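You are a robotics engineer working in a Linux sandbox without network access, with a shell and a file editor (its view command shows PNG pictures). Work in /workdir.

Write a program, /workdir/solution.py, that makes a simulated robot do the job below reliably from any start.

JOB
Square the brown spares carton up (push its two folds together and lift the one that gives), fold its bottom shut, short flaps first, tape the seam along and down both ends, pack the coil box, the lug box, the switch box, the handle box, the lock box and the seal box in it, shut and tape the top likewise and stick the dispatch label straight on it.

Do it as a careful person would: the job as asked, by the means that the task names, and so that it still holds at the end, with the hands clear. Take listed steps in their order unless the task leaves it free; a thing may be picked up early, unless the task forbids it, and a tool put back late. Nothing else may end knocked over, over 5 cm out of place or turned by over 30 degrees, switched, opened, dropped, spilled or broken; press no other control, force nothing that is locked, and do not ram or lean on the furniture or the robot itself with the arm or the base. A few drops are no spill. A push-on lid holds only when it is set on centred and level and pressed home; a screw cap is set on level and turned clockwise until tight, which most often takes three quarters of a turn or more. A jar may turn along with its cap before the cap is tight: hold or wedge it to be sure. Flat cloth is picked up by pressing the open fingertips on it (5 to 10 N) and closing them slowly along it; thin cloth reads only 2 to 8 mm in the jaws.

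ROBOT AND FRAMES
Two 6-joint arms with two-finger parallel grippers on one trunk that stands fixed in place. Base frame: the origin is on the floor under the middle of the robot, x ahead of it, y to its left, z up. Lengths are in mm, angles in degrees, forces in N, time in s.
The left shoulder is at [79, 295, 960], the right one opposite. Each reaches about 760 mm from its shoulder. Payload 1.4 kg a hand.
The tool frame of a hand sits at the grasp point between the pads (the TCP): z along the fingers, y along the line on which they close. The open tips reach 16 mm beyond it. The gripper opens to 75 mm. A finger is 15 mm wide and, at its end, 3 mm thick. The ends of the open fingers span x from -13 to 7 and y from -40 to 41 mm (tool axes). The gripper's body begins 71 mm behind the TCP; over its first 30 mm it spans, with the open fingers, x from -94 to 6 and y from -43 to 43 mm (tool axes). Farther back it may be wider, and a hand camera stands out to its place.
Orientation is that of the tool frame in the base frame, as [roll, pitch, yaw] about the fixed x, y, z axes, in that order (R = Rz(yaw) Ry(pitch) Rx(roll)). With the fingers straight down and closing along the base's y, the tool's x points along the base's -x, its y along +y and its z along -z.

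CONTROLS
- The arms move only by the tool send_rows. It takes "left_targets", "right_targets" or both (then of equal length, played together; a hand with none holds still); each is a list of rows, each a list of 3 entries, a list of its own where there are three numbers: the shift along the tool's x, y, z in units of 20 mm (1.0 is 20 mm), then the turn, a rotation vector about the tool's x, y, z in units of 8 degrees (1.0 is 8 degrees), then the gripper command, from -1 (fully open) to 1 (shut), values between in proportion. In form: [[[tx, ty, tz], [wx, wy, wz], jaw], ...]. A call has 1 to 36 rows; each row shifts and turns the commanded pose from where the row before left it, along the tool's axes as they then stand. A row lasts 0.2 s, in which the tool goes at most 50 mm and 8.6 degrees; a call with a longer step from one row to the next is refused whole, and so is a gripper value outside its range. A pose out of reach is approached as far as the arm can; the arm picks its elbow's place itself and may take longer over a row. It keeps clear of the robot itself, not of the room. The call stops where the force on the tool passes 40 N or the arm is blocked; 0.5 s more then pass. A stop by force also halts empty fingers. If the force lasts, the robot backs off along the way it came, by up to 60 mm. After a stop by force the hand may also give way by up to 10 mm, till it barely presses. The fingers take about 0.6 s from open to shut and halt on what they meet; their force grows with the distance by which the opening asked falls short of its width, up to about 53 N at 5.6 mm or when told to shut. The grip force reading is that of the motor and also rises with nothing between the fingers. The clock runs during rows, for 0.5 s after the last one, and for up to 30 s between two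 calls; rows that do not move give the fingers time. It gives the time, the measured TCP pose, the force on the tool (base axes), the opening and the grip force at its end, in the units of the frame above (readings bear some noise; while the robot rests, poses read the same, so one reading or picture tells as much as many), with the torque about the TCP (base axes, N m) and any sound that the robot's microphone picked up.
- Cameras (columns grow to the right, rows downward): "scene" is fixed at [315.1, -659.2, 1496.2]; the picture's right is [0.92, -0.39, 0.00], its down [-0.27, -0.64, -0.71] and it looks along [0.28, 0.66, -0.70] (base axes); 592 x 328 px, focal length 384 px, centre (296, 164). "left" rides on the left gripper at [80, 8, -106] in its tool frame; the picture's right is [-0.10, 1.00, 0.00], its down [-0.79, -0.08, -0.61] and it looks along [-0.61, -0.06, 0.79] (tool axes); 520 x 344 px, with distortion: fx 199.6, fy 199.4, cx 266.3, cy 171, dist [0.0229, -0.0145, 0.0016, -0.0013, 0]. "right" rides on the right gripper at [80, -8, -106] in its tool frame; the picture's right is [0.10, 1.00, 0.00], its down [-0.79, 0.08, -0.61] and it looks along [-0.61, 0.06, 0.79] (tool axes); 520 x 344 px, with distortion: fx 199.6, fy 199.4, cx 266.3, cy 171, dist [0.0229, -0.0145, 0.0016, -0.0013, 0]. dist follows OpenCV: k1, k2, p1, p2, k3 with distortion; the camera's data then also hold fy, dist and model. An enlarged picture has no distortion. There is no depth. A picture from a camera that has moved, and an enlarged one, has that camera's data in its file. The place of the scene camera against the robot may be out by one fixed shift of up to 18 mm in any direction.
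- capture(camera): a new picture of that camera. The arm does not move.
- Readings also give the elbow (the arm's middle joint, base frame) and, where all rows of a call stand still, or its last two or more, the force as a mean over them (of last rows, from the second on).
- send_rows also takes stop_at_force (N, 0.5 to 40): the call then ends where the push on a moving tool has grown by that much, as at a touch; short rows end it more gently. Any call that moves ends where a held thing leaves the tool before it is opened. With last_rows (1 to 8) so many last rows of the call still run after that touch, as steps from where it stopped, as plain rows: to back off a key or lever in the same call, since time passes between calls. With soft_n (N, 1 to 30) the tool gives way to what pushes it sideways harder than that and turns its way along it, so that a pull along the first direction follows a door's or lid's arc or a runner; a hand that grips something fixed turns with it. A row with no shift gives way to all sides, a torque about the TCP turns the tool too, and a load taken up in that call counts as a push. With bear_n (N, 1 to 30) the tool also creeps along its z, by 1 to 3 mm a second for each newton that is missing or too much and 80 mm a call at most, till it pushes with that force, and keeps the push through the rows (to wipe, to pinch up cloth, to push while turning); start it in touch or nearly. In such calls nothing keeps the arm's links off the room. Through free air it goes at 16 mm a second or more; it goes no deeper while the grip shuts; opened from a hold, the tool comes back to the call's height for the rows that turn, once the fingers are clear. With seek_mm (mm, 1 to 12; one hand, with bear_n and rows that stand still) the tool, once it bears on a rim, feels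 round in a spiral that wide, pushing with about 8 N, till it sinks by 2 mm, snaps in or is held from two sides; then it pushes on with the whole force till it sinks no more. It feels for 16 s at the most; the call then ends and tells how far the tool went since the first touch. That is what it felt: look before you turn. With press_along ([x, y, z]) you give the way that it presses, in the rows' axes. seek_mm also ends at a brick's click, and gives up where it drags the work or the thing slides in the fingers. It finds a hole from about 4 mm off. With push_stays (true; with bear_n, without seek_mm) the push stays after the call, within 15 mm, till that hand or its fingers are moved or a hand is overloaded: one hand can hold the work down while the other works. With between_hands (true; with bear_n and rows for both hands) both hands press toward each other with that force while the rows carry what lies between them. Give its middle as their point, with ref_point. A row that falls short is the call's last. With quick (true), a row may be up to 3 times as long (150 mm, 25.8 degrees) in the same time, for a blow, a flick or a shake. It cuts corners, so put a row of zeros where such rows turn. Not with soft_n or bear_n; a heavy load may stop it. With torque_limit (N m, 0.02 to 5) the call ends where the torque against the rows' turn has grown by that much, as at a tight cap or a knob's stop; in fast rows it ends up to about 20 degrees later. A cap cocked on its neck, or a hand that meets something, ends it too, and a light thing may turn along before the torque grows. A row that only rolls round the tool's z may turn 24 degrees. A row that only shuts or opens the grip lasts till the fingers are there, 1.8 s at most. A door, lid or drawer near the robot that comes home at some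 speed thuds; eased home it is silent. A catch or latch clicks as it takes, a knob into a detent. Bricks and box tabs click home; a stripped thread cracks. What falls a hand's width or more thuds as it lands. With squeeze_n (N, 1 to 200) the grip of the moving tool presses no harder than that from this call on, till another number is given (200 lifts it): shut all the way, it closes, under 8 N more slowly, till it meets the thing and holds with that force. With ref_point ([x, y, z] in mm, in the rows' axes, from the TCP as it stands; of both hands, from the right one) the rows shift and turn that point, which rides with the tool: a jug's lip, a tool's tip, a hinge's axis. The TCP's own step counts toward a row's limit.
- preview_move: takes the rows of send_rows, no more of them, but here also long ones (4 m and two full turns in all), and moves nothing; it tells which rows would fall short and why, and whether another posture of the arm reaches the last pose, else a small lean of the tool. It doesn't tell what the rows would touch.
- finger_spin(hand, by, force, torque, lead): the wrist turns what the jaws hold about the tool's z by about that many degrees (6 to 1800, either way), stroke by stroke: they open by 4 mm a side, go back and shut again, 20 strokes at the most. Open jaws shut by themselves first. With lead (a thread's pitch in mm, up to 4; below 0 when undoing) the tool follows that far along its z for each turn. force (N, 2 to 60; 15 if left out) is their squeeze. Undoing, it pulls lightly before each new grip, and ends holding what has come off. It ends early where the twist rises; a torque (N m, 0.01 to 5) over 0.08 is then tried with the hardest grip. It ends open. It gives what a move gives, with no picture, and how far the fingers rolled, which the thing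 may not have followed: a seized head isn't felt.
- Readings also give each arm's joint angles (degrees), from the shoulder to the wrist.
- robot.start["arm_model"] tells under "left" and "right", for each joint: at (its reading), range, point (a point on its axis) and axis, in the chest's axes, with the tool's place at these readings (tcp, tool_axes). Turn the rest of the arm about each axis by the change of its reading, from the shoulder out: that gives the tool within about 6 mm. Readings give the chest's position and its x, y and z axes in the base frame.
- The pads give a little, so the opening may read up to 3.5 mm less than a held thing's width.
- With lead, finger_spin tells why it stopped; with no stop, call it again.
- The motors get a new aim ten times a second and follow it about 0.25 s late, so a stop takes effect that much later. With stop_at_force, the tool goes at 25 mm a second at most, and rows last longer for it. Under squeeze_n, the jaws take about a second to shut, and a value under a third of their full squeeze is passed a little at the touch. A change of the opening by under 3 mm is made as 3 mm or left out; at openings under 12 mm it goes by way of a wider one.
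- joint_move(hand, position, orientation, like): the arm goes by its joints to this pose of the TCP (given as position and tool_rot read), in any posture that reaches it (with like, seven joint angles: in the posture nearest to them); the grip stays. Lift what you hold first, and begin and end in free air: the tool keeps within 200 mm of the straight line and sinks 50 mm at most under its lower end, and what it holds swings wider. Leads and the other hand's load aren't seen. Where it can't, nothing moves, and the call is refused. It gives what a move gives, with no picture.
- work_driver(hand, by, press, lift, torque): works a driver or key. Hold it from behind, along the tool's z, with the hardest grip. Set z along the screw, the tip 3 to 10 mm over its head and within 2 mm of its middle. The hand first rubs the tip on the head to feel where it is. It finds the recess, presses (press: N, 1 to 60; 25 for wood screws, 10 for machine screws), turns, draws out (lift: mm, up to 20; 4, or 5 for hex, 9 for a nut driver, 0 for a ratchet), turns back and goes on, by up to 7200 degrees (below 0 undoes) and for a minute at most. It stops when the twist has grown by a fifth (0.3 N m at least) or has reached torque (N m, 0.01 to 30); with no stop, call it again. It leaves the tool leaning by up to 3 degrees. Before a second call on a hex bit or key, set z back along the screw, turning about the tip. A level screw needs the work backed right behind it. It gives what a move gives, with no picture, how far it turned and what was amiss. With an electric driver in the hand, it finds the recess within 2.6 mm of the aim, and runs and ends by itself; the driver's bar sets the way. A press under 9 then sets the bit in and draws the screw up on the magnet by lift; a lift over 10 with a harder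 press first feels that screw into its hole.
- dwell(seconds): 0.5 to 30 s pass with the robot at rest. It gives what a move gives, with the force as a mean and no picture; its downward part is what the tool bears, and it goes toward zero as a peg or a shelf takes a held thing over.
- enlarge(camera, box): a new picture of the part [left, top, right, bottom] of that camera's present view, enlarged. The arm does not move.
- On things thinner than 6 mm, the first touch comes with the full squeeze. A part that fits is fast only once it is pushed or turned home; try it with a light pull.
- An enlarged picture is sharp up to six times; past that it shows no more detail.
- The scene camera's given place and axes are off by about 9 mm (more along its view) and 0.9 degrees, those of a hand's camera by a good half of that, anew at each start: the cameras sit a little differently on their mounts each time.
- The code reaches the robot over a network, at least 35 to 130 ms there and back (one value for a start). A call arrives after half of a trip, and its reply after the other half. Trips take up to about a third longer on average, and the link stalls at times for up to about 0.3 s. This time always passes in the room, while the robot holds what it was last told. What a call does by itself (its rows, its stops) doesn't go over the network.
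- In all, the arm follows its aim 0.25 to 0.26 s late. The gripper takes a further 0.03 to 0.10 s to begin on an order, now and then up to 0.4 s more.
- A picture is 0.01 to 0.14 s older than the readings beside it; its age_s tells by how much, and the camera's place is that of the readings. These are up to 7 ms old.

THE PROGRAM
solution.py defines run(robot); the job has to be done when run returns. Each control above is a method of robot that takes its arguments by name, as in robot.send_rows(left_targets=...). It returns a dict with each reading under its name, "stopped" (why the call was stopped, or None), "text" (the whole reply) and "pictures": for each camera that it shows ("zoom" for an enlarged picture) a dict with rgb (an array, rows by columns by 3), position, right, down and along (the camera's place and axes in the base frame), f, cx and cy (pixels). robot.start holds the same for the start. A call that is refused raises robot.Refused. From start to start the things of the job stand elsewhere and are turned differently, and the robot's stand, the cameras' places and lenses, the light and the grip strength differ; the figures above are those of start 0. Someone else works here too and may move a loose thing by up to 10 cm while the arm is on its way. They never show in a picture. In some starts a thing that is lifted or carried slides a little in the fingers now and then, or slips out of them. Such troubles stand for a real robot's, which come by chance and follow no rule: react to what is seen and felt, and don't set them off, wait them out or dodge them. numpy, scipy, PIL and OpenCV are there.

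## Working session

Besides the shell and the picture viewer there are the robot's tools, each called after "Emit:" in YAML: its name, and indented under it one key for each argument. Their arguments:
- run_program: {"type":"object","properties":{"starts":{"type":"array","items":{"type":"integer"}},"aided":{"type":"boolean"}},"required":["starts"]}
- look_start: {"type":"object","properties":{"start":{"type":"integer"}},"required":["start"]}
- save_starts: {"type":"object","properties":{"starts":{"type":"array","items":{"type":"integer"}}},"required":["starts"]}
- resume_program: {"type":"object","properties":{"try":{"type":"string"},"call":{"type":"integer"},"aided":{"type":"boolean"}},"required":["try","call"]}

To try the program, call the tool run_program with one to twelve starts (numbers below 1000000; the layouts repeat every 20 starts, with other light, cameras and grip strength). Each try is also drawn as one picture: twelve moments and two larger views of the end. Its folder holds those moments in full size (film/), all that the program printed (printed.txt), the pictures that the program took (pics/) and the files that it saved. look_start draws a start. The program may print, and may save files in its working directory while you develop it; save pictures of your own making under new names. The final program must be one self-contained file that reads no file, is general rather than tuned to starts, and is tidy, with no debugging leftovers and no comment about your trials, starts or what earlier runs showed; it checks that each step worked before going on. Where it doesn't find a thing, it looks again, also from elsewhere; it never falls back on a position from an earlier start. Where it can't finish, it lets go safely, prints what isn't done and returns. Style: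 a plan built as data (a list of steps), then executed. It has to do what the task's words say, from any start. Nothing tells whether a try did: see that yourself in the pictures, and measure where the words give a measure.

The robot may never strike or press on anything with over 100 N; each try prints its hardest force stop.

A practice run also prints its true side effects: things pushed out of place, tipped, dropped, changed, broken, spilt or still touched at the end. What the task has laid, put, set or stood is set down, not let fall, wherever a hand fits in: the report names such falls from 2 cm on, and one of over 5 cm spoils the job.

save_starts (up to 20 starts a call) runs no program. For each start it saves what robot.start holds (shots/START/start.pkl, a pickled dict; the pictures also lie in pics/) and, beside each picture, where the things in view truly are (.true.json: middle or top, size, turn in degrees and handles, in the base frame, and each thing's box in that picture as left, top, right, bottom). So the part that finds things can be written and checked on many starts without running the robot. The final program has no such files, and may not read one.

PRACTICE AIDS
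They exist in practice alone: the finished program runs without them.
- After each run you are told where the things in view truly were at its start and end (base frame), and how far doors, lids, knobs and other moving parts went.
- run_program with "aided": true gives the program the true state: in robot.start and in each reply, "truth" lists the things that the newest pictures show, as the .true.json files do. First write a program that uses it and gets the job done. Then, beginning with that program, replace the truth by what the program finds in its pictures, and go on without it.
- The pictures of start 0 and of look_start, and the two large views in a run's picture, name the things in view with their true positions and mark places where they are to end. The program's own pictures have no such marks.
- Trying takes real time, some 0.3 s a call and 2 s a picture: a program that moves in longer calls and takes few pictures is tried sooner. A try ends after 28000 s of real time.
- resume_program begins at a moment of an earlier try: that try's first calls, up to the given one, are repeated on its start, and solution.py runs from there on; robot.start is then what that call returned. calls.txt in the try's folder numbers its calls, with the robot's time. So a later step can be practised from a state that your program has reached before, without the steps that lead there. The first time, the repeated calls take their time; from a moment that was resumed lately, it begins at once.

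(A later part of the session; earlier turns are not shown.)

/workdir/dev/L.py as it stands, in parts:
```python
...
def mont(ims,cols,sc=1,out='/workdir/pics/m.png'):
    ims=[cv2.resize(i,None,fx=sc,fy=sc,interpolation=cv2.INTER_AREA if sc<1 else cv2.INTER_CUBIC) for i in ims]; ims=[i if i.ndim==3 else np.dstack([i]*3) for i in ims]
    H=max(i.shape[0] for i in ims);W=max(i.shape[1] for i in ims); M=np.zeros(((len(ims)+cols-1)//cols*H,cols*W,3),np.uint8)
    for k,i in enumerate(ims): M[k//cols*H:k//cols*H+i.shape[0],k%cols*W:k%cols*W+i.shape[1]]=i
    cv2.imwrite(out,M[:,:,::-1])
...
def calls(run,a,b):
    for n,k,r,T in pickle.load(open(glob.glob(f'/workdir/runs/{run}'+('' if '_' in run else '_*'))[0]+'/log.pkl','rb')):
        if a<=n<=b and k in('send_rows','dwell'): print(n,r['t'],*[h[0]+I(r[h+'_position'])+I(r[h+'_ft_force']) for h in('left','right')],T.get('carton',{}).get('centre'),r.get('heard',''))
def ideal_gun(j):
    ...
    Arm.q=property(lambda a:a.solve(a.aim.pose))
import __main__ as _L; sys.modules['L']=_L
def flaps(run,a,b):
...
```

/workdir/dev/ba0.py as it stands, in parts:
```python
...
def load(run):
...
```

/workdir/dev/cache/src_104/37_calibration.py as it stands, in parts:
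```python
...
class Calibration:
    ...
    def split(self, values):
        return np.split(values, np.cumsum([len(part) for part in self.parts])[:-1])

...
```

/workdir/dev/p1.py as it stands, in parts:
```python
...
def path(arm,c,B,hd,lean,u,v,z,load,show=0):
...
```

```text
truly, parts that move: brown spares carton left bottom flap turns from 90 (shut) to 0 (open) degrees: 0 at the start, 0 to 153.6 on the way, 89.7 at the end; brown spares carton front bottom flap turns from 90 (shut) to 0 (open) degrees: 0 at the start, 0 to 90.4 on the way, 90 at the end; brown spares carton back bottom flap turns from 90 (shut) to 0 (open) degrees: 0 at the start, 0 to 90.3 on the way, 90 at the end; brown spares carton left wall turns from 90 (shut) to 0 (open) degrees: 2 at the start, 2 to 102.5 on the way, 87.4 at the end; brown spares carton back wall turns from 90 (shut) to 0 (open) degrees: 178 at the start, 45 to 178 on the way, 92.6 at the end; brown spares carton right wall turns from 90 (shut) to 0 (open) degrees: 2 at the start, 2 to 135 on the way, 87.4 at the end; brown spares carton left top flap turns from 90 (shut) to 0 (open) degrees: 0 at the start, -2.3 to 143.6 on the way, 89.9 at the end; brown spares carton front top flap turns from 90 (shut) to 0 (open) degrees: 0 at the start, 0 to 90.3 on the way, 90.1 at the end
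Trouble: stopped in row 4 (right hand): the held thing left the tool; the commanded pose is now the measured one
Trouble: stopped in row 11 (left hand): the held thing left the tool; the commanded pose is now the measured one
Trouble: stopped in row 14 (right hand): the held thing left the tool; the commanded pose is now the measured one
Done: the carton is packed, taped and labelled.

start 126: the program ran to its end; ended at 2031 s after 1238 calls; force stops 0; side effects: none; picture: runs/104_start126/film.png
truly, at the start (base frame, mm): brown spares carton middle [520.0, -268.0, 742.0], turned -88.0 degrees; coil box middle [464.0, 77.0, 759.0], turned -10.0 degrees; brown spares carton inside top [476.0, -270.0, 818.0], turned -88.0 degrees; lug box middle [620.0, -49.0, 757.0], turned -61.0 degrees; switch box middle [547.0, 81.0, 755.0], turned 48.0 degrees; handle box middle [552.0, 213.0, 754.0], turned -30.0 degrees; lock box middle [514.0, -19.0, 753.0], turned -16.0 degrees; seal box middle [407.0, -3.0, 752.0], turned 99.0 degrees; dispatch label middle [695.0, 114.0, 815.0], turned -105.0 degrees; brown spares carton left bottom flap middle [434.0, -236.0, 748.0], turned to 0.0 degrees (shut 90.0, open 0.0); brown spares carton front bottom flap middle [431.0, -271.0, 742.0], turned to 0.0 degrees (shut 90.0, open 0.0); brown spares carton back bottom flap middle [436.0, -421.0, 751.0], turned to 0.0 degrees (shut 90.0, open 0.0); brown spares carton left wall middle [519.0, -233.0, 748.0], turned to 2.0 degrees (shut 90.0, open 0.0); brown spares carton back wall middle [525.0, -418.0, 751.0], turned to 178.0 degrees (shut 90.0, open 0.0); brown spares carton left top flap middle [604.0, -231.0, 748.0], turned to 0.0 degrees (shut 90.0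, open 0.0); brown spares carton front top flap middle [609.0, -266.0, 742.0], turned to 0.0 degrees (shut 90.0, open 0.0)
truly, at the end (base frame, mm): brown spares carton middle [476.0, -73.0, 792.0], turned -33.0 degrees; seal box middle [518.0, -156.0, 759.0], turned -124.0 degrees; dispatch label middle [453.0, -109.0, 845.0], turned -122.0 degrees; brown spares carton back top flap middle [413.0, -170.0, 843.0], turned to 90.3 degrees (shut 90.0, open 0.0); brown spares carton left top flap middle [372.0, -97.0, 839.0], turned to 90.0 degrees (shut 90.0, open 0.0); brown spares carton back wall middle [392.0, -202.0, 792.0], turned to 90.0 degrees (shut 90.0, open 0.0); brown spares carton right top flap middle [496.0, -178.0, 839.0], turned to 90.0 degrees (shut 90.0, open 0.0); brown spares carton left wall middle [340.0, -76.0, 792.0], turned to 90.0 degrees (shut 90.0, open 0.0); brown spares carton front top flap middle [455.0, -105.0, 843.0], turned to 90.2 degrees (shut 90.0, open 0.0); brown spares carton back bottom flap middle [413.0, -170.0, 742.0], turned to 90.0 degrees (shut 90.0, open 0.0); brown spares carton right wall middle [528.0, -199.0, 792.0], turned to 90.0 degrees (shut 90.0, open 0.0)
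truly, parts that move: brown spares carton left bottom flap turns from 90 (shut) to 0 (open) degrees: 0 at the start, -0.1 to 144.5 on the way, 89.7 at the end; brown spares carton front bottom flap turns from 90 (shut) to 0 (open) degrees: 0 at the start, 0 to 90.5 on the way, 90 at the end; brown spares carton back bottom flap turns from 90 (shut) to 0 (open) degrees: 0 at the start, -1.5 to 90.5 on the way, 90 at the end; brown spares carton left wall turns from 90 (shut) to 0 (open) degrees: 2 at the start, 2 to 102.8 on the way, 90 at the end; brown spares carton back wall turns from 90 (shut) to 0 (open) degrees: 178 at the start, 45 to 178 on the way, 90 at the end; brown spares carton left top flap turns from 90 (shut) to 0 (open) degrees: 0 at the start, 0 to 143.4 on the way, 90 at the end; brown spares carton front top flap turns from 90 (shut) to 0 (open) degrees: 0 at the start, -0.4 to 90.3 on the way, 90.2 at the end; brown spares carton back top flap turns from 90 (shut) to 0 (open) degrees: 0 at the start, 0 to 90.3 on the way, 90.3 at the end
Done: the carton is packed, taped and labelled.

start 127: the program ran to its end; ended at 1738 s after 997 calls; force stops 0; side effects: none; picture: runs/104_start127/film.png
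truly, at the start (base frame, mm): brown spares carton middle [430.0, -90.0, 742.0], turned -90.0 degrees; coil box middle [488.0, 293.0, 759.0], turned -1.0 degrees; brown spares carton inside top [385.0, -90.0, 818.0], turned -90.0 degrees; lug box middle [342.0, 326.0, 757.0], turned 164.0 degrees; switch box middle [434.0, 60.0, 755.0], turned 12.0 degrees; handle box middle [275.0, 266.0, 754.0], turned -1.0 degrees; lock box middle [288.0, 160.0, 753.0], turned 34.0 degrees; seal box middle [414.0, 139.0, 752.0], turned 17.0 degrees; dispatch label middle [590.0, 130.0, 815.0], turned -90.0 degrees; brown spares carton left bottom flap middle [345.0, -55.0, 748.0], turned to 0.0 degrees (shut 90.0, open 0.0); brown spares carton front bottom flap middle [341.0, -90.0, 742.0], turned to 0.0 degrees (shut 90.0, open 0.0); brown spares carton left wall middle [430.0, -55.0, 748.0], turned to 2.0 degrees (shut 90.0, open 0.0); brown spares carton back bottom flap middle [341.0, -240.0, 751.0], turned to 0.0 degrees (shut 90.0, open 0.0); brown spares carton back wall middle [430.0, -240.0, 751.0], turned to 178.0 degrees (shut 90.0, open 0.0); brown spares carton left top flap middle [515.0, -55.0, 748.0], turned to 0.0 degrees (shut 90.0, open 0.0); brown spares carton front top flap middle [519.0, -90.0, 742.0], turned to 0.0 degrees (shut 90.0, open 0.0)
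truly, at the end (base frame, mm): brown spares carton middle [463.0, -69.0, 792.0], turned -34.0 degrees; seal box middle [505.0, -154.0, 759.0], turned 56.0 degrees; dispatch label middle [441.0, -108.0, 845.0], turned -125.0 degrees; brown spares carton back top flap middle [403.0, -168.0, 843.0], turned to 90.2 degrees (shut 90.0, open 0.0); brown spares carton back wall middle [382.0, -200.0, 792.0], turned to 92.6 degrees (shut 90.0, open 0.0); brown spares carton left top flap middle [362.0, -92.0, 839.0], turned to 89.9 degrees (shut 90.0, open 0.0); brown spares carton right top flap middle [482.0, -177.0, 839.0], turned to 89.9 degrees (shut 90.0, open 0.0); brown spares carton front top flap middle [441.0, -101.0, 843.0], turned to 90.2 degrees (shut 90.0, open 0.0); brown spares carton left wall middle [329.0, -72.0, 792.0], turned to 87.4 degrees (shut 90.0, open 0.0); brown spares carton back bottom flap middle [403.0, -168.0, 742.0], turned to 90.0 degrees (shut 90.0, open 0.0); brown spares carton right wall middle [515.0, -197.0, 792.0], turned to 87.4 degrees (shut 90.0, open 0.0)
truly, parts that move: brown spares carton left bottom flap turns from 90 (shut) to 0 (open) degrees: 0 at the start, 0 to 152.4 on the way, 89.7 at the end; brown spares carton front bottom flap turns from 90 (shut) to 0 (open) degrees: 0 at the start, 0 to 90.4 on the way, 90 at the end; brown spares carton left wall turns from 90 (shut) to 0 (open) degrees: 2 at the start, 2 to 101.8 on the way, 87.4 at the end; brown spares carton back bottom flap turns from 90 (shut) to 0 (open) degrees: 0 at the start, 0 to 90.3 on the way, 90 at the end; brown spares carton back wall turns from 90 (shut) to 0 (open) degrees: 178 at the start, 45 to 178 on the way, 92.6 at the end; brown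 spares carton left top flap turns from 90 (shut) to 0 (open) degrees: 0 at the start, -1.7 to 143.6 on the way, 89.9 at the end; brown spares carton front top flap turns from 90 (shut) to 0 (open) degrees: 0 at the start, 0 to 90.3 on the way, 90.2 at the end; brown spares carton right wall turns from 90 (shut) to 0 (open) degrees: 2 at the start, 2 to 135 on the way, 87.4 at the end
Done: the carton is packed, taped and labelled.

start 128: the program ran to its end; ended at 1808 s after 1085 calls; force stops 0; side effects: none; picture: runs/104_start128/film.png
truly, at the start (base frame, mm): brown spares carton middle [444.0, -76.0, 742.0], turned -75.0 degrees; coil box middle [467.0, 178.0, 759.0], turned 159.0 degrees; brown spares carton inside top [401.0, -88.0, 818.0], turned -75.0 degrees; lug box middle [581.0, 239.0, 757.0], turned 72.0 degrees; switch box middle [602.0, 9.0, 755.0], turned -126.0 degrees; handle box middle [410.0, 379.0, 754.0], turned 63.0 degrees; lock box middle [517.0, 337.0, 753.0], turned -123.0 degrees; seal box middle [363.0, 180.0, 752.0], turned -20.0 degrees; dispatch label middle [620.0, 129.0, 815.0], turned -96.0 degrees; brown spares carton left bottom flap middle [353.0, -64.0, 748.0], turned to 0.0 degrees (shut 90.0, open 0.0); brown spares carton front bottom flap middle [358.0, -99.0, 742.0], turned to 0.0 degrees (shut 90.0, open 0.0); brown spares carton left wall middle [435.0, -42.0, 748.0], turned to 2.0 degrees (shut 90.0, open 0.0); brown spares carton back bottom flap middle [397.0, -244.0, 751.0], turned to 0.0 degrees (shut 90.0, open 0.0); brown spares carton left top flap middle [517.0, -20.0, 748.0], turned to 0.0 degrees (shut 90.0, open 0.0); brown spares carton back wall middle [483.0, -221.0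, 751.0], turned to 178.0 degrees (shut 90.0, open 0.0); label feeder middle [646.0, 126.0, 777.0], turned -96.0 degrees
truly, at the end (base frame, mm): brown spares carton middle [466.0, -77.0, 792.0], turned -34.0 degrees; seal box middle [504.0, -158.0, 759.0], turned 56.0 degrees; dispatch label middle [440.0, -113.0, 845.0], turned -124.0 degrees; brown spares carton back top flap middle [401.0, -172.0, 843.0], turned to 90.3 degrees (shut 90.0, open 0.0); brown spares carton back wall middle [379.0, -204.0, 792.0], turned to 90.1 degrees (shut 90.0, open 0.0); brown spares carton left top flap middle [361.0, -99.0, 839.0], turned to 90.0 degrees (shut 90.0, open 0.0); brown spares carton right top flap middle [483.0, -182.0, 839.0], turned to 90.4 degrees (shut 90.0, open 0.0); brown spares carton front top flap middle [444.0, -108.0, 843.0], turned to 90.3 degrees (shut 90.0, open 0.0); brown spares carton left wall middle [330.0, -77.0, 792.0], turned to 89.9 degrees (shut 90.0, open 0.0); brown spares carton back bottom flap middle [401.0, -172.0, 742.0], turned to 90.0 degrees (shut 90.0, open 0.0); brown spares carton right wall middle [515.0, -203.0, 792.0], turned to 89.9 degrees (shut 90.0, open 0.0)
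truly, parts that move: brown spares carton left bottom flap turns from 90 (shut) to 0 (open) degrees: 0 at the start, 0 to 155.5 on the way, 89.7 at the end; brown spares carton front bottom flap turns from 90 (shut) to 0 (open) degrees: 0 at the start, 0 to 90.6 on the way, 90 at the end; brown spares carton left wall turns from 90 (shut) to 0 (open) degrees: 2 at the start, 2 to 102.6 on the way, 89.9 at the end; brown spares carton back bottom flap turns from 90 (shut) to 0 (open) degrees: 0 at the start, 0 to 90.5 on the way, 90 at the end; brown spares carton left top flap turns from 90 (shut) to 0 (open) degrees: 0 at the start, 0 to 143.5 on the way, 90 at the end; brown spares carton back wall turns from 90 (shut) to 0 (open) degrees: 178 at the start, 45 to 178 on the way, 90.1 at the end; brown spares carton front top flap turns from 90 (shut) to 0 (open) degrees: 0 at the start, 0 to 90.4 on the way, 90.3 at the end; brown spares carton back top flap turns from 90 (shut) to 0 (open) degrees: 0 at the start, 0 to 90.4 on the way, 90.3 at the end
Trouble: stopped in row 5 (right hand): the held thing left the tool; the commanded pose is now the measured one
Trouble: the handle box is not between the jaws
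Done: the carton is packed, taped and labelled.

start 129: the program ran to its end; ended at 2246 s after 1295 calls; force stops 0; side effects: none; picture: runs/104_start129/film.png
truly, at the start (base frame, mm): brown spares carton middle [477.0, -241.0, 742.0], turned -77.0 degrees; coil box middle [449.0, 150.0, 759.0], turned 6.0 degrees; brown spares carton inside top [434.0, -250.0, 818.0], turned -77.0 degrees; lug box middle [576.0, 98.0, 757.0], turned 117.0 degrees; switch box middle [470.0, -58.0, 755.0], turned 173.0 degrees; handle box middle [336.0, 131.0, 754.0], turned -73.0 degrees; lock box middle [420.0, 55.0, 753.0], turned -129.0 degrees; seal box middle [327.0, -99.0, 752.0], turned 79.0 degrees; dispatch label middle [563.0, -22.0, 815.0], turned -85.0 degrees; brown spares carton left bottom flap middle [387.0, -225.0, 748.0], turned to 0.0 degrees (shut 90.0, open 0.0); brown spares carton front bottom flap middle [391.0, -260.0, 742.0], turned to 0.0 degrees (shut 90.0, open 0.0); brown spares carton left wall middle [470.0, -206.0, 748.0], turned to 2.0 degrees (shut 90.0, open 0.0); brown spares carton back bottom flap middle [424.0, -406.0, 751.0], turned to 0.0 degrees (shut 90.0, open 0.0); brown spares carton left top flap middle [553.0, -188.0, 748.0], turned to 0.0 degrees (shut 90.0, open 0.0); brown spares carton back wall middle [510.0, -387.0, 751.0], turned to 178.0 degrees (shut 90.0, open 0.0); brown spares carton front top flap middle [564.0, -221.0, 742.0], turned to 0.0 degrees (shut 90.0, open 0.0)
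truly, at the end (base frame, mm): brown spares carton middle [471.0, -95.0, 792.0], turned -35.0 degrees; seal box middle [511.0, -177.0, 759.0], turned 55.0 degrees; dispatch label middle [451.0, -132.0, 845.0], turned -123.0 degrees; brown spares carton back top flap middle [411.0, -194.0, 843.0], turned to 90.2 degrees (shut 90.0, open 0.0); brown spares carton left top flap middle [371.0, -117.0, 839.0], turned to 89.9 degrees (shut 90.0, open 0.0); brown spares carton back wall middle [390.0, -225.0, 792.0], turned to 92.5 degrees (shut 90.0, open 0.0); brown spares carton front top flap middle [450.0, -127.0, 843.0], turned to 90.2 degrees (shut 90.0, open 0.0); brown spares carton left wall middle [338.0, -97.0, 792.0], turned to 87.5 degrees (shut 90.0, open 0.0); brown spares carton right top flap middle [490.0, -203.0, 839.0], turned to 89.9 degrees (shut 90.0, open 0.0); brown spares carton back bottom flap middle [411.0, -194.0, 742.0], turned to 90.0 degrees (shut 90.0, open 0.0); brown spares carton left bottom flap middle [371.0, -117.0, 745.0], turned to 89.7 degrees (shut 90.0, open 0.0); brown spares carton right wall middle [523.0, -224.0, 792.0], turned to 87.5 degrees (shut 90.0, open 0.0)
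truly, parts that move: brown spares carton left bottom flap turns from 90 (shut) to 0 (open) degrees: 0 at the start, 0 to 152.8 on the way, 89.7 at the end; brown spares carton front bottom flap turns from 90 (shut) to 0 (open) degrees: 0 at the start, 0 to 90.4 on the way, 90 at the end; brown spares carton left wall turns from 90 (shut) to 0 (open) degrees: 2 at the start, 2 to 101.3 on the way, 87.5 at the end; brown spares carton back bottom flap turns from 90 (shut) to 0 (open) degrees: 0 at the start, 0 to 90.3 on the way, 90 at the end; brown spares carton left top flap turns from 90 (shut) to 0 (open) degrees: 0 at the start, -1.5 to 143.6 on the way, 89.9 at the end; brown spares carton back wall turns from 90 (shut) to 0 (open) degrees: 178 at the start, 45 to 178 on the way, 92.5 at the end; brown spares carton front top flap turns from 90 (shut) to 0 (open) degrees: 0 at the start, 0 to 90.3 on the way, 90.2 at the end; brown spares carton back top flap turns from 90 (shut) to 0 (open) degrees: 0 at the start, -0.1 to 90.3 on the way, 90.2 at the end
Trouble: stopped in row 14 (right hand): the held thing left the tool; the commanded pose is now the measured one
Trouble: stopped in row 9 (right hand): the held thing left the tool; the commanded pose is now the measured one
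Trouble: there is no way to take the handle box
Done: the carton is packed, taped and labelled.

start 130: the program ran to its end; ended at 1934 s after 1134 calls; force stops 0; side effects: none; picture: runs/104_start130/film.png
truly, at the start (base frame, mm): brown spares carton middle [419.0, -220.0, 742.0], turned -73.0 degrees; coil box middle [455.0, 224.0, 759.0], turned -151.0 degrees; brown spares carton inside top [376.0, -233.0, 818.0], turned -73.0 degrees; lug box middle [335.0, 205.0, 757.0], turned 51.0 degrees; switch box middle [329.0, -35.0, 755.0], turned 64.0 degrees; handle box middle [565.0, 228.0, 754.0], turned 178.0 degrees; lock box middle [326.0, 67.0, 753.0], turned -156.0 degrees; seal box middle [410.0, -6.0, 752.0], turned 52.0 degrees; dispatch label middle [556.0, 57.0, 815.0], turned -76.0 degrees; brown spares carton left bottom flap middle [327.0, -211.0, 748.0], turned to 0.0 degrees (shut 90.0, open 0.0); brown spares carton front bottom flap middle [334.0, -246.0, 742.0], turned to 0.0 degrees (shut 90.0, open 0.0); brown spares carton left wall middle [409.0, -187.0, 748.0], turned to 2.0 degrees (shut 90.0, open 0.0); brown spares carton left top flap middle [490.0, -162.0, 748.0], turned to 0.0 degrees (shut 90.0, open 0.0); brown spares carton front top flap middle [504.0, -195.0, 742.0], turned to 0.0 degrees (shut 90.0, open 0.0); brown spares carton back bottom flap middle [377.0, -389.0, 751.0], turned to 0.0 degrees (shut 90.0, open 0.0); brown spares carton back wall middle [462.0, -364.0, 751.0], turned to 178.0 degrees (shut 90.0, open 0.0)
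truly, at the end (base frame, mm): brown spares carton middle [480.0, -81.0, 792.0], turned -35.0 degrees; seal box middle [516.0, -161.0, 759.0], turned 56.0 degrees; dispatch label middle [454.0, -117.0, 845.0], turned -124.0 degrees; brown spares carton back top flap middle [414.0, -176.0, 843.0], turned to 90.2 degrees (shut 90.0, open 0.0); brown spares carton back wall middle [392.0, -207.0, 792.0], turned to 90.1 degrees (shut 90.0, open 0.0); brown spares carton left top flap middle [375.0, -102.0, 839.0], turned to 89.9 degrees (shut 90.0, open 0.0); brown spares carton right top flap middle [496.0, -186.0, 839.0], turned to 89.9 degrees (shut 90.0, open 0.0); brown spares carton front top flap middle [458.0, -112.0, 843.0], turned to 89.9 degrees (shut 90.0, open 0.0); brown spares carton left wall middle [344.0, -80.0, 792.0], turned to 89.9 degrees (shut 90.0, open 0.0); brown spares carton back bottom flap middle [414.0, -176.0, 742.0], turned to 90.0 degrees (shut 90.0, open 0.0); label feeder middle [581.0, 63.0, 777.0], turned -76.0 degrees; brown spares carton right wall middle [527.0, -208.0, 792.0], turned to 89.9 degrees (shut 90.0, open 0.0)
truly, parts that move: brown spares carton left bottom flap turns from 90 (shut) to 0 (open) degrees: 0 at the start, 0 to 158.5 on the way, 89.7 at the end; brown spares carton front bottom flap turns from 90 (shut) to 0 (open) degrees: 0 at the start, -7 to 90.5 on the way, 90 at the end; brown spares carton left wall turns from 90 (shut) to 0 (open) degrees: 2 at the start, 2 to 100.3 on the way, 89.9 at the end; brown spares carton left top flap turns from 90 (shut) to 0 (open) degrees: 0 at the start, 0 to 143.4 on the way, 89.9 at the end; brown spares carton front top flap turns from 90 (shut) to 0 (open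) degrees: 0 at the start, 0 to 90.3 on the way, 89.9 at the end; brown spares carton back bottom flap turns from 90 (shut) to 0 (open) degrees: 0 at the start, -7.9 to 90.6 on the way, 90 at the end; brown spares carton back wall turns from 90 (shut) to 0 (open) degrees: 178 at the start, 45 to 178 on the way, 90.1 at the end; brown spares carton back top flap turns from 90 (shut) to 0 (open) degrees: 0 at the start, 0 to 90.3 on the way, 90.2 at the end
Done: the carton is packed, taped and labelled.

start 131: the program ran to its end; ended at 1759 s after 1055 calls; force stops 0; side effects: none; picture: runs/104_start131/film.png
truly, at the start (base frame, mm): brown spares carton middle [515.0, -137.0, 742.0], turned -100.0 degrees; coil box middle [370.0, 344.0, 759.0], turned -166.0 degrees; brown spares carton inside top [471.0, -129.0, 818.0], turned -100.0 degrees; lug box middle [405.0, 119.0, 757.0], turned -59.0 degrees; switch box middle [307.0, 27.0, 755.0], turned -175.0 degrees; handle box middle [320.0, -107.0, 754.0], turned -141.0 degrees; lock box middle [565.0, 335.0, 753.0], turned 125.0 degrees; seal box middle [527.0, 257.0, 752.0], turned 76.0 degrees; dispatch label middle [566.0, 140.0, 815.0], turned -77.0 degrees; brown spares carton front bottom flap middle [427.0, -122.0, 742.0], turned to 0.0 degrees (shut 90.0, open 0.0); brown spares carton back bottom flap middle [402.0, -270.0, 751.0], turned to 0.0 degrees (shut 90.0, open 0.0); brown spares carton left bottom flap middle [437.0, -88.0, 748.0], turned to 0.0 degrees (shut 90.0, open 0.0); brown spares carton right bottom flap middle [400.0, -305.0, 744.0], turned to -0.0 degrees (shut 90.0, open 0.0); brown spares carton back wall middle [490.0, -284.0, 751.0], turned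 to 178.0 degrees (shut 90.0, open 0.0); brown spares carton left wall middle [521.0, -102.0, 748.0], turned to 2.0 degrees (shut 90.0, open 0.0); brown spares carton right wall middle [484.0, -319.0, 744.0], turned to 2.0 degrees (shut 90.0, open 0.0)
truly, at the end (base frame, mm): brown spares carton middle [470.0, -73.0, 792.0], turned -34.0 degrees; seal box middle [510.0, -157.0, 759.0], turned 58.0 degrees; dispatch label middle [448.0, -115.0, 845.0], turned -124.0 degrees; brown spares carton back top flap middle [411.0, -172.0, 843.0], turned to 90.3 degrees (shut 90.0, open 0.0); brown spares carton back wall middle [389.0, -204.0, 792.0], turned to 92.5 degrees (shut 90.0, open 0.0); brown spares carton left top flap middle [370.0, -96.0, 839.0], turned to 90.0 degrees (shut 90.0, open 0.0); brown spares carton right top flap middle [490.0, -181.0, 839.0], turned to 90.0 degrees (shut 90.0, open 0.0); brown spares carton front top flap middle [449.0, -105.0, 843.0], turned to 90.2 degrees (shut 90.0, open 0.0); brown spares carton left wall middle [337.0, -76.0, 792.0], turned to 87.5 degrees (shut 90.0, open 0.0); label feeder middle [591.0, 146.0, 777.0], turned -77.0 degrees; brown spares carton right wall middle [522.0, -202.0, 792.0], turned to 87.5 degrees (shut 90.0, open 0.0)
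truly, parts that move: brown spares carton front bottom flap turns from 90 (shut) to 0 (open) degrees: 0 at the start, -1.7 to 90.4 on the way, 90 at the end; brown spares carton back bottom flap turns from 90 (shut) to 0 (open) degrees: 0 at the start, -1.8 to 90.3 on the way, 90 at the end; brown spares carton left bottom flap turns from 90 (shut) to 0 (open) degrees: 0 at the start, 0 to 156.4 on the way, 89.7 at the end; brown spares carton right bottom flap turns from 90 (shut) to 0 (open) degrees: -0 at the start, -0 to 146.8 on the way, 89.7 at the end; brown spares carton back wall turns from 90 (shut) to 0 (open) degrees: 178 at the start, 45 to 178 on the way, 92.5 at the end; brown spares carton left wall turns from 90 (shut) to 0 (open) degrees: 2 at the start, 2 to 103 on the way, 87.5 at the end; brown spares carton right wall turns from 90 (shut) to 0 (open) degrees: 2 at the start, 2 to 135 on the way, 87.5 at the end; brown spares carton front top flap turns from 90 (shut) to 0 (open) degrees: 0 at the start, 0 to 90.3 on the way, 90.2 at the end
Done: the carton is packed, taped and labelled.

start 132: the program ran to its end; ended at 2285 s after 1402 calls; force stops 0; side effects: none; picture: runs/104_start132/film.png
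truly, at the start (base frame, mm): brown spares carton middle [490.0, -46.0, 742.0], turned -69.0 degrees; coil box middle [525.0, 384.0, 759.0], turned -177.0 degrees; brown spares carton inside top [449.0, -62.0, 818.0], turned -69.0 degrees; lug box middle [492.0, 127.0, 757.0], turned -71.0 degrees; switch box middle [548.0, 256.0, 755.0], turned -138.0 degrees; handle box middle [448.0, 239.0, 754.0], turned -12.0 degrees; lock box middle [407.0, 338.0, 753.0], turned 171.0 degrees; seal box middle [404.0, 130.0, 752.0], turned -47.0 degrees; dispatch label middle [728.0, 149.0, 815.0], turned -63.0 degrees; brown spares carton left bottom flap middle [398.0, -44.0, 748.0], turned to 0.0 degrees (shut 90.0, open 0.0); brown spares carton front bottom flap middle [407.0, -78.0, 742.0], turned to 0.0 degrees (shut 90.0, open 0.0); brown spares carton left wall middle [478.0, -14.0, 748.0], turned to 2.0 degrees (shut 90.0, open 0.0); brown spares carton back bottom flap middle [460.0, -218.0, 751.0], turned to 0.0 degrees (shut 90.0, open 0.0); brown spares carton right bottom flap middle [476.0, -249.0, 744.0], turned to -0.0 degrees (shut 90.0, open 0.0); brown spares carton back wall middle [543.0, -187.0, 751.0], turned to 178.0 degrees (shut 90.0, open 0.0); brown spares carton left top flap middle [557.0, 17.0, 748.0], turned to 0.0 degrees (shut 90.0, open 0.0)
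truly, at the end (base frame, mm): brown spares carton middle [473.0, -69.0, 792.0], turned -34.0 degrees; seal box middle [514.0, -152.0, 759.0], turned -123.0 degrees; dispatch label middle [453.0, -110.0, 845.0], turned -123.0 degrees; brown spares carton back top flap middle [414.0, -168.0, 843.0], turned to 90.2 degrees (shut 90.0, open 0.0); brown spares carton back wall middle [392.0, -200.0, 792.0], turned to 92.5 degrees (shut 90.0, open 0.0); brown spares carton left top flap middle [372.0, -92.0, 839.0], turned to 89.9 degrees (shut 90.0, open 0.0); brown spares carton right top flap middle [493.0, -177.0, 839.0], turned to 90.1 degrees (shut 90.0, open 0.0); brown spares carton front top flap middle [452.0, -100.0, 843.0], turned to 90.1 degrees (shut 90.0, open 0.0); brown spares carton left wall middle [340.0, -72.0, 792.0], turned to 87.5 degrees (shut 90.0, open 0.0); brown spares carton back bottom flap middle [414.0, -168.0, 742.0], turned to 90.0 degrees (shut 90.0, open 0.0); brown spares carton left bottom flap middle [372.0, -92.0, 745.0], turned to 89.7 degrees (shut 90.0, open 0.0); brown spares carton right wall middle [525.0, -197.0, 792.0], turned to 87.5 degrees (shut 90.0, open 0.0)
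truly, parts that move: brown spares carton left bottom flap turns from 90 (shut) to 0 (open) degrees: 0 at the start, 0 to 144.6 on the way, 89.7 at the end; brown spares carton front bottom flap turns from 90 (shut) to 0 (open) degrees: 0 at the start, -1.5 to 90.4 on the way, 90 at the end; brown spares carton left wall turns from 90 (shut) to 0 (open) degrees: 2 at the start, 2 to 102.4 on the way, 87.5 at the end; brown spares carton back bottom flap turns from 90 (shut) to 0 (open) degrees: 0 at the start, -1.6 to 90.5 on the way, 90 at the end; brown spares carton right bottom flap turns from 90 (shut) to 0 (open) degrees: -0 at the start, -0 to 159.2 on the way, 89.7 at the end; brown spares carton back wall turns from 90 (shut) to 0 (open) degrees: 178 at the start, 45 to 178 on the way, 92.5 at the end; brown spares carton left top flap turns from 90 (shut) to 0 (open) degrees: 0 at the start, -2.7 to 143.6 on the way, 89.9 at the end; brown spares carton front top flap turns from 90 (shut) to 0 (open) degrees: 0 at the start, -0.3 to 90.3 on the way, 90.1 at the end
Trouble: stopped in row 5 (right hand): the held thing left the tool; the commanded pose is now the measured one
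Trouble: stopped in row 6 (right hand): the held thing left the tool; the commanded pose is now the measured one
Trouble: stopped in row 6 (right hand): the held thing left the tool; the commanded pose is now the measured one
Trouble: stopped in row 7 (right hand): the held thing left the tool; the commanded pose is now the measured one
Trouble: stopped in row 5 (right hand): the held thing left the tool; the commanded pose is now the measured one
Trouble: stopped in row 6 (left hand): the held thing left the tool; the commanded pose is now the measured one
Trouble: stopped in row 4 (left hand): the held thing left the tool; the commanded pose is now the measured one
Done: the carton is packed, taped and labelled.
```

View /workdir/runs/104_start123/film.png

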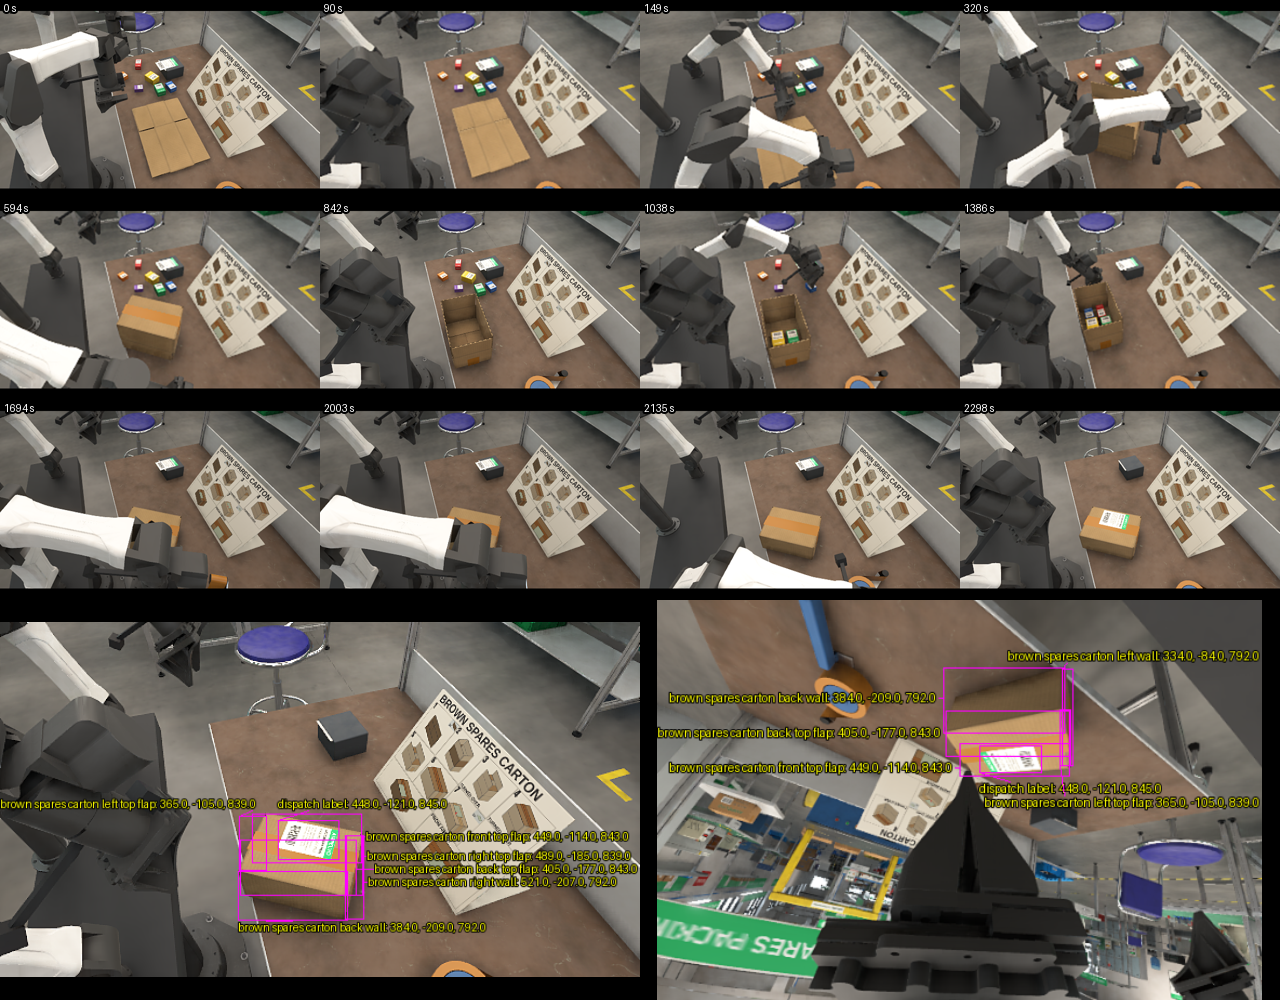

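```bash
cd /workdir; cp solution.py dev/cache/solution_104.py; ls runs/104_start123 runs/104_start123/film; ls runs/104_start123/pics | wc -l; ls runs/104_start123/pics | tail -30 | tr '\n' ' '; tail -15 runs/104_start123/calls.txt | cut -c1-150
```

```text
runs/104_start123:
calls.txt
film
film.png
pics
printed.txt
solution.py

runs/104_start123/film:
00_0s.png
01_90s.png
02_149s.png
03_320s.png
04_594s.png
05_842s.png
06_1038s.png
07_1386s.png
08_1694s.png
09_2003s.png
10_2135s.png
11_2298s.png
908
949_zoom.json 949_zoom.png 950_zoom.json 950_zoom.png 951_zoom.json 951_zoom.png 952_zoom.json 952_zoom.png 953_zoom.json 953_zoom.png 954_zoom.json 954_zoom.png 959_zoom.json 959_zoom.png 960_left.json 960_left.png 961_zoom.json 961_zoom.png 967_left.json 967_left.png 982_zoom.json 982_zoom.png 983_zoom.json 983_zoom.png 984_zoom.json 984_zoom.png 989_right.json 989_right.png 991_right.json 991_right.png 1429 2278.9 s send_rows
1430 2280.3 s send_rows
1431 2281.8 s send_rows
1432 2283.0 s send_rows
1433 2284.2 s send_rows
1434 2287.2 s send_rows
1435 2291.4 s send_rows
1436 2294.3 s send_rows
1437 2296.7 s send_rows
1438 2296.8 s enlarge
1439 2296.9 s enlarge
1440 2297.0 s enlarge
1441 2297.2 s enlarge
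1442 2297.6 s enlarge
1443 2297.7 s enlarge
```

```bash
cd /workdir/dev; cat > x_.py <<'EOF'
exec(open('L.py').read())
def pics(run):
    out=[]
    for f in glob.glob(f'/workdir/runs/{run}/pics/*.png'):
        n,k=os.path.basename(f)[:-4].split('_'); 
        js=json.load(open(f[:-3]+'json')) if os.path.exists(f[:-3]+'json') else {}
        out.append((int(n),k,f,js))
    return sorted(out,key=lambda e:e[:2])
def rd(f,t,sz=(400,270)):
    im=cv2.resize(cv2.imread(f)[:,:,::-1],sz,interpolation=cv2.INTER_AREA); cv2.putText(im,t,(4,16),0,.55,(255,255,0),2); return im
if __name__=='__main__':
    A,B=[],[]
    for s in range(123,133):
        P=pics(f'104_start{s}')
        inside=[p for p in P if p[1]=='right' and p[3] and 1030<p[3]['position'][2]<1100 and p[3]['position'][0]<450 and -220<p[3]['position'][1]<-100 and p[0]>400]
        z=[p for p in P if p[1]=='zoom' and p[3]['position'][2]>1400]
        if inside:
            im=cv2.imread(inside[-2][2])[:,:,::-1]; im=cv2.resize(im[20:260,110:410],(400,320),interpolation=cv2.INTER_CUBIC); cv2.putText(im,f'{s} #{inside[-2][0]}',(4,16),0,.55,(255,255,0),2); A.append(im)
        B.append(rd(z[-1][2],str(s),(400,320)))
    mont(A,4,out='/workdir/pics/inside104.png'); mont(B,4,out='/workdir/pics/end104.png')
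EOF
python3 x_.py; cat /workdir/runs/104_start123/pics/991_right.json | head -c 600
```

```text
{"position": [376.5, -155.7, 1046.1], "right": [-0.9905, -0.1372, 0.009], "down": [-0.1208, 0.8997, 0.4194], "along": [-0.0656, 0.4144, -0.9078], "f": 199.6, "cx": 266.3, "cy": 171.0, "fy": 199.4, "dist": [0.0229, -0.0145, 0.0016, -0.0013, 0], "model": "radial", "age_s": 0.051}
```

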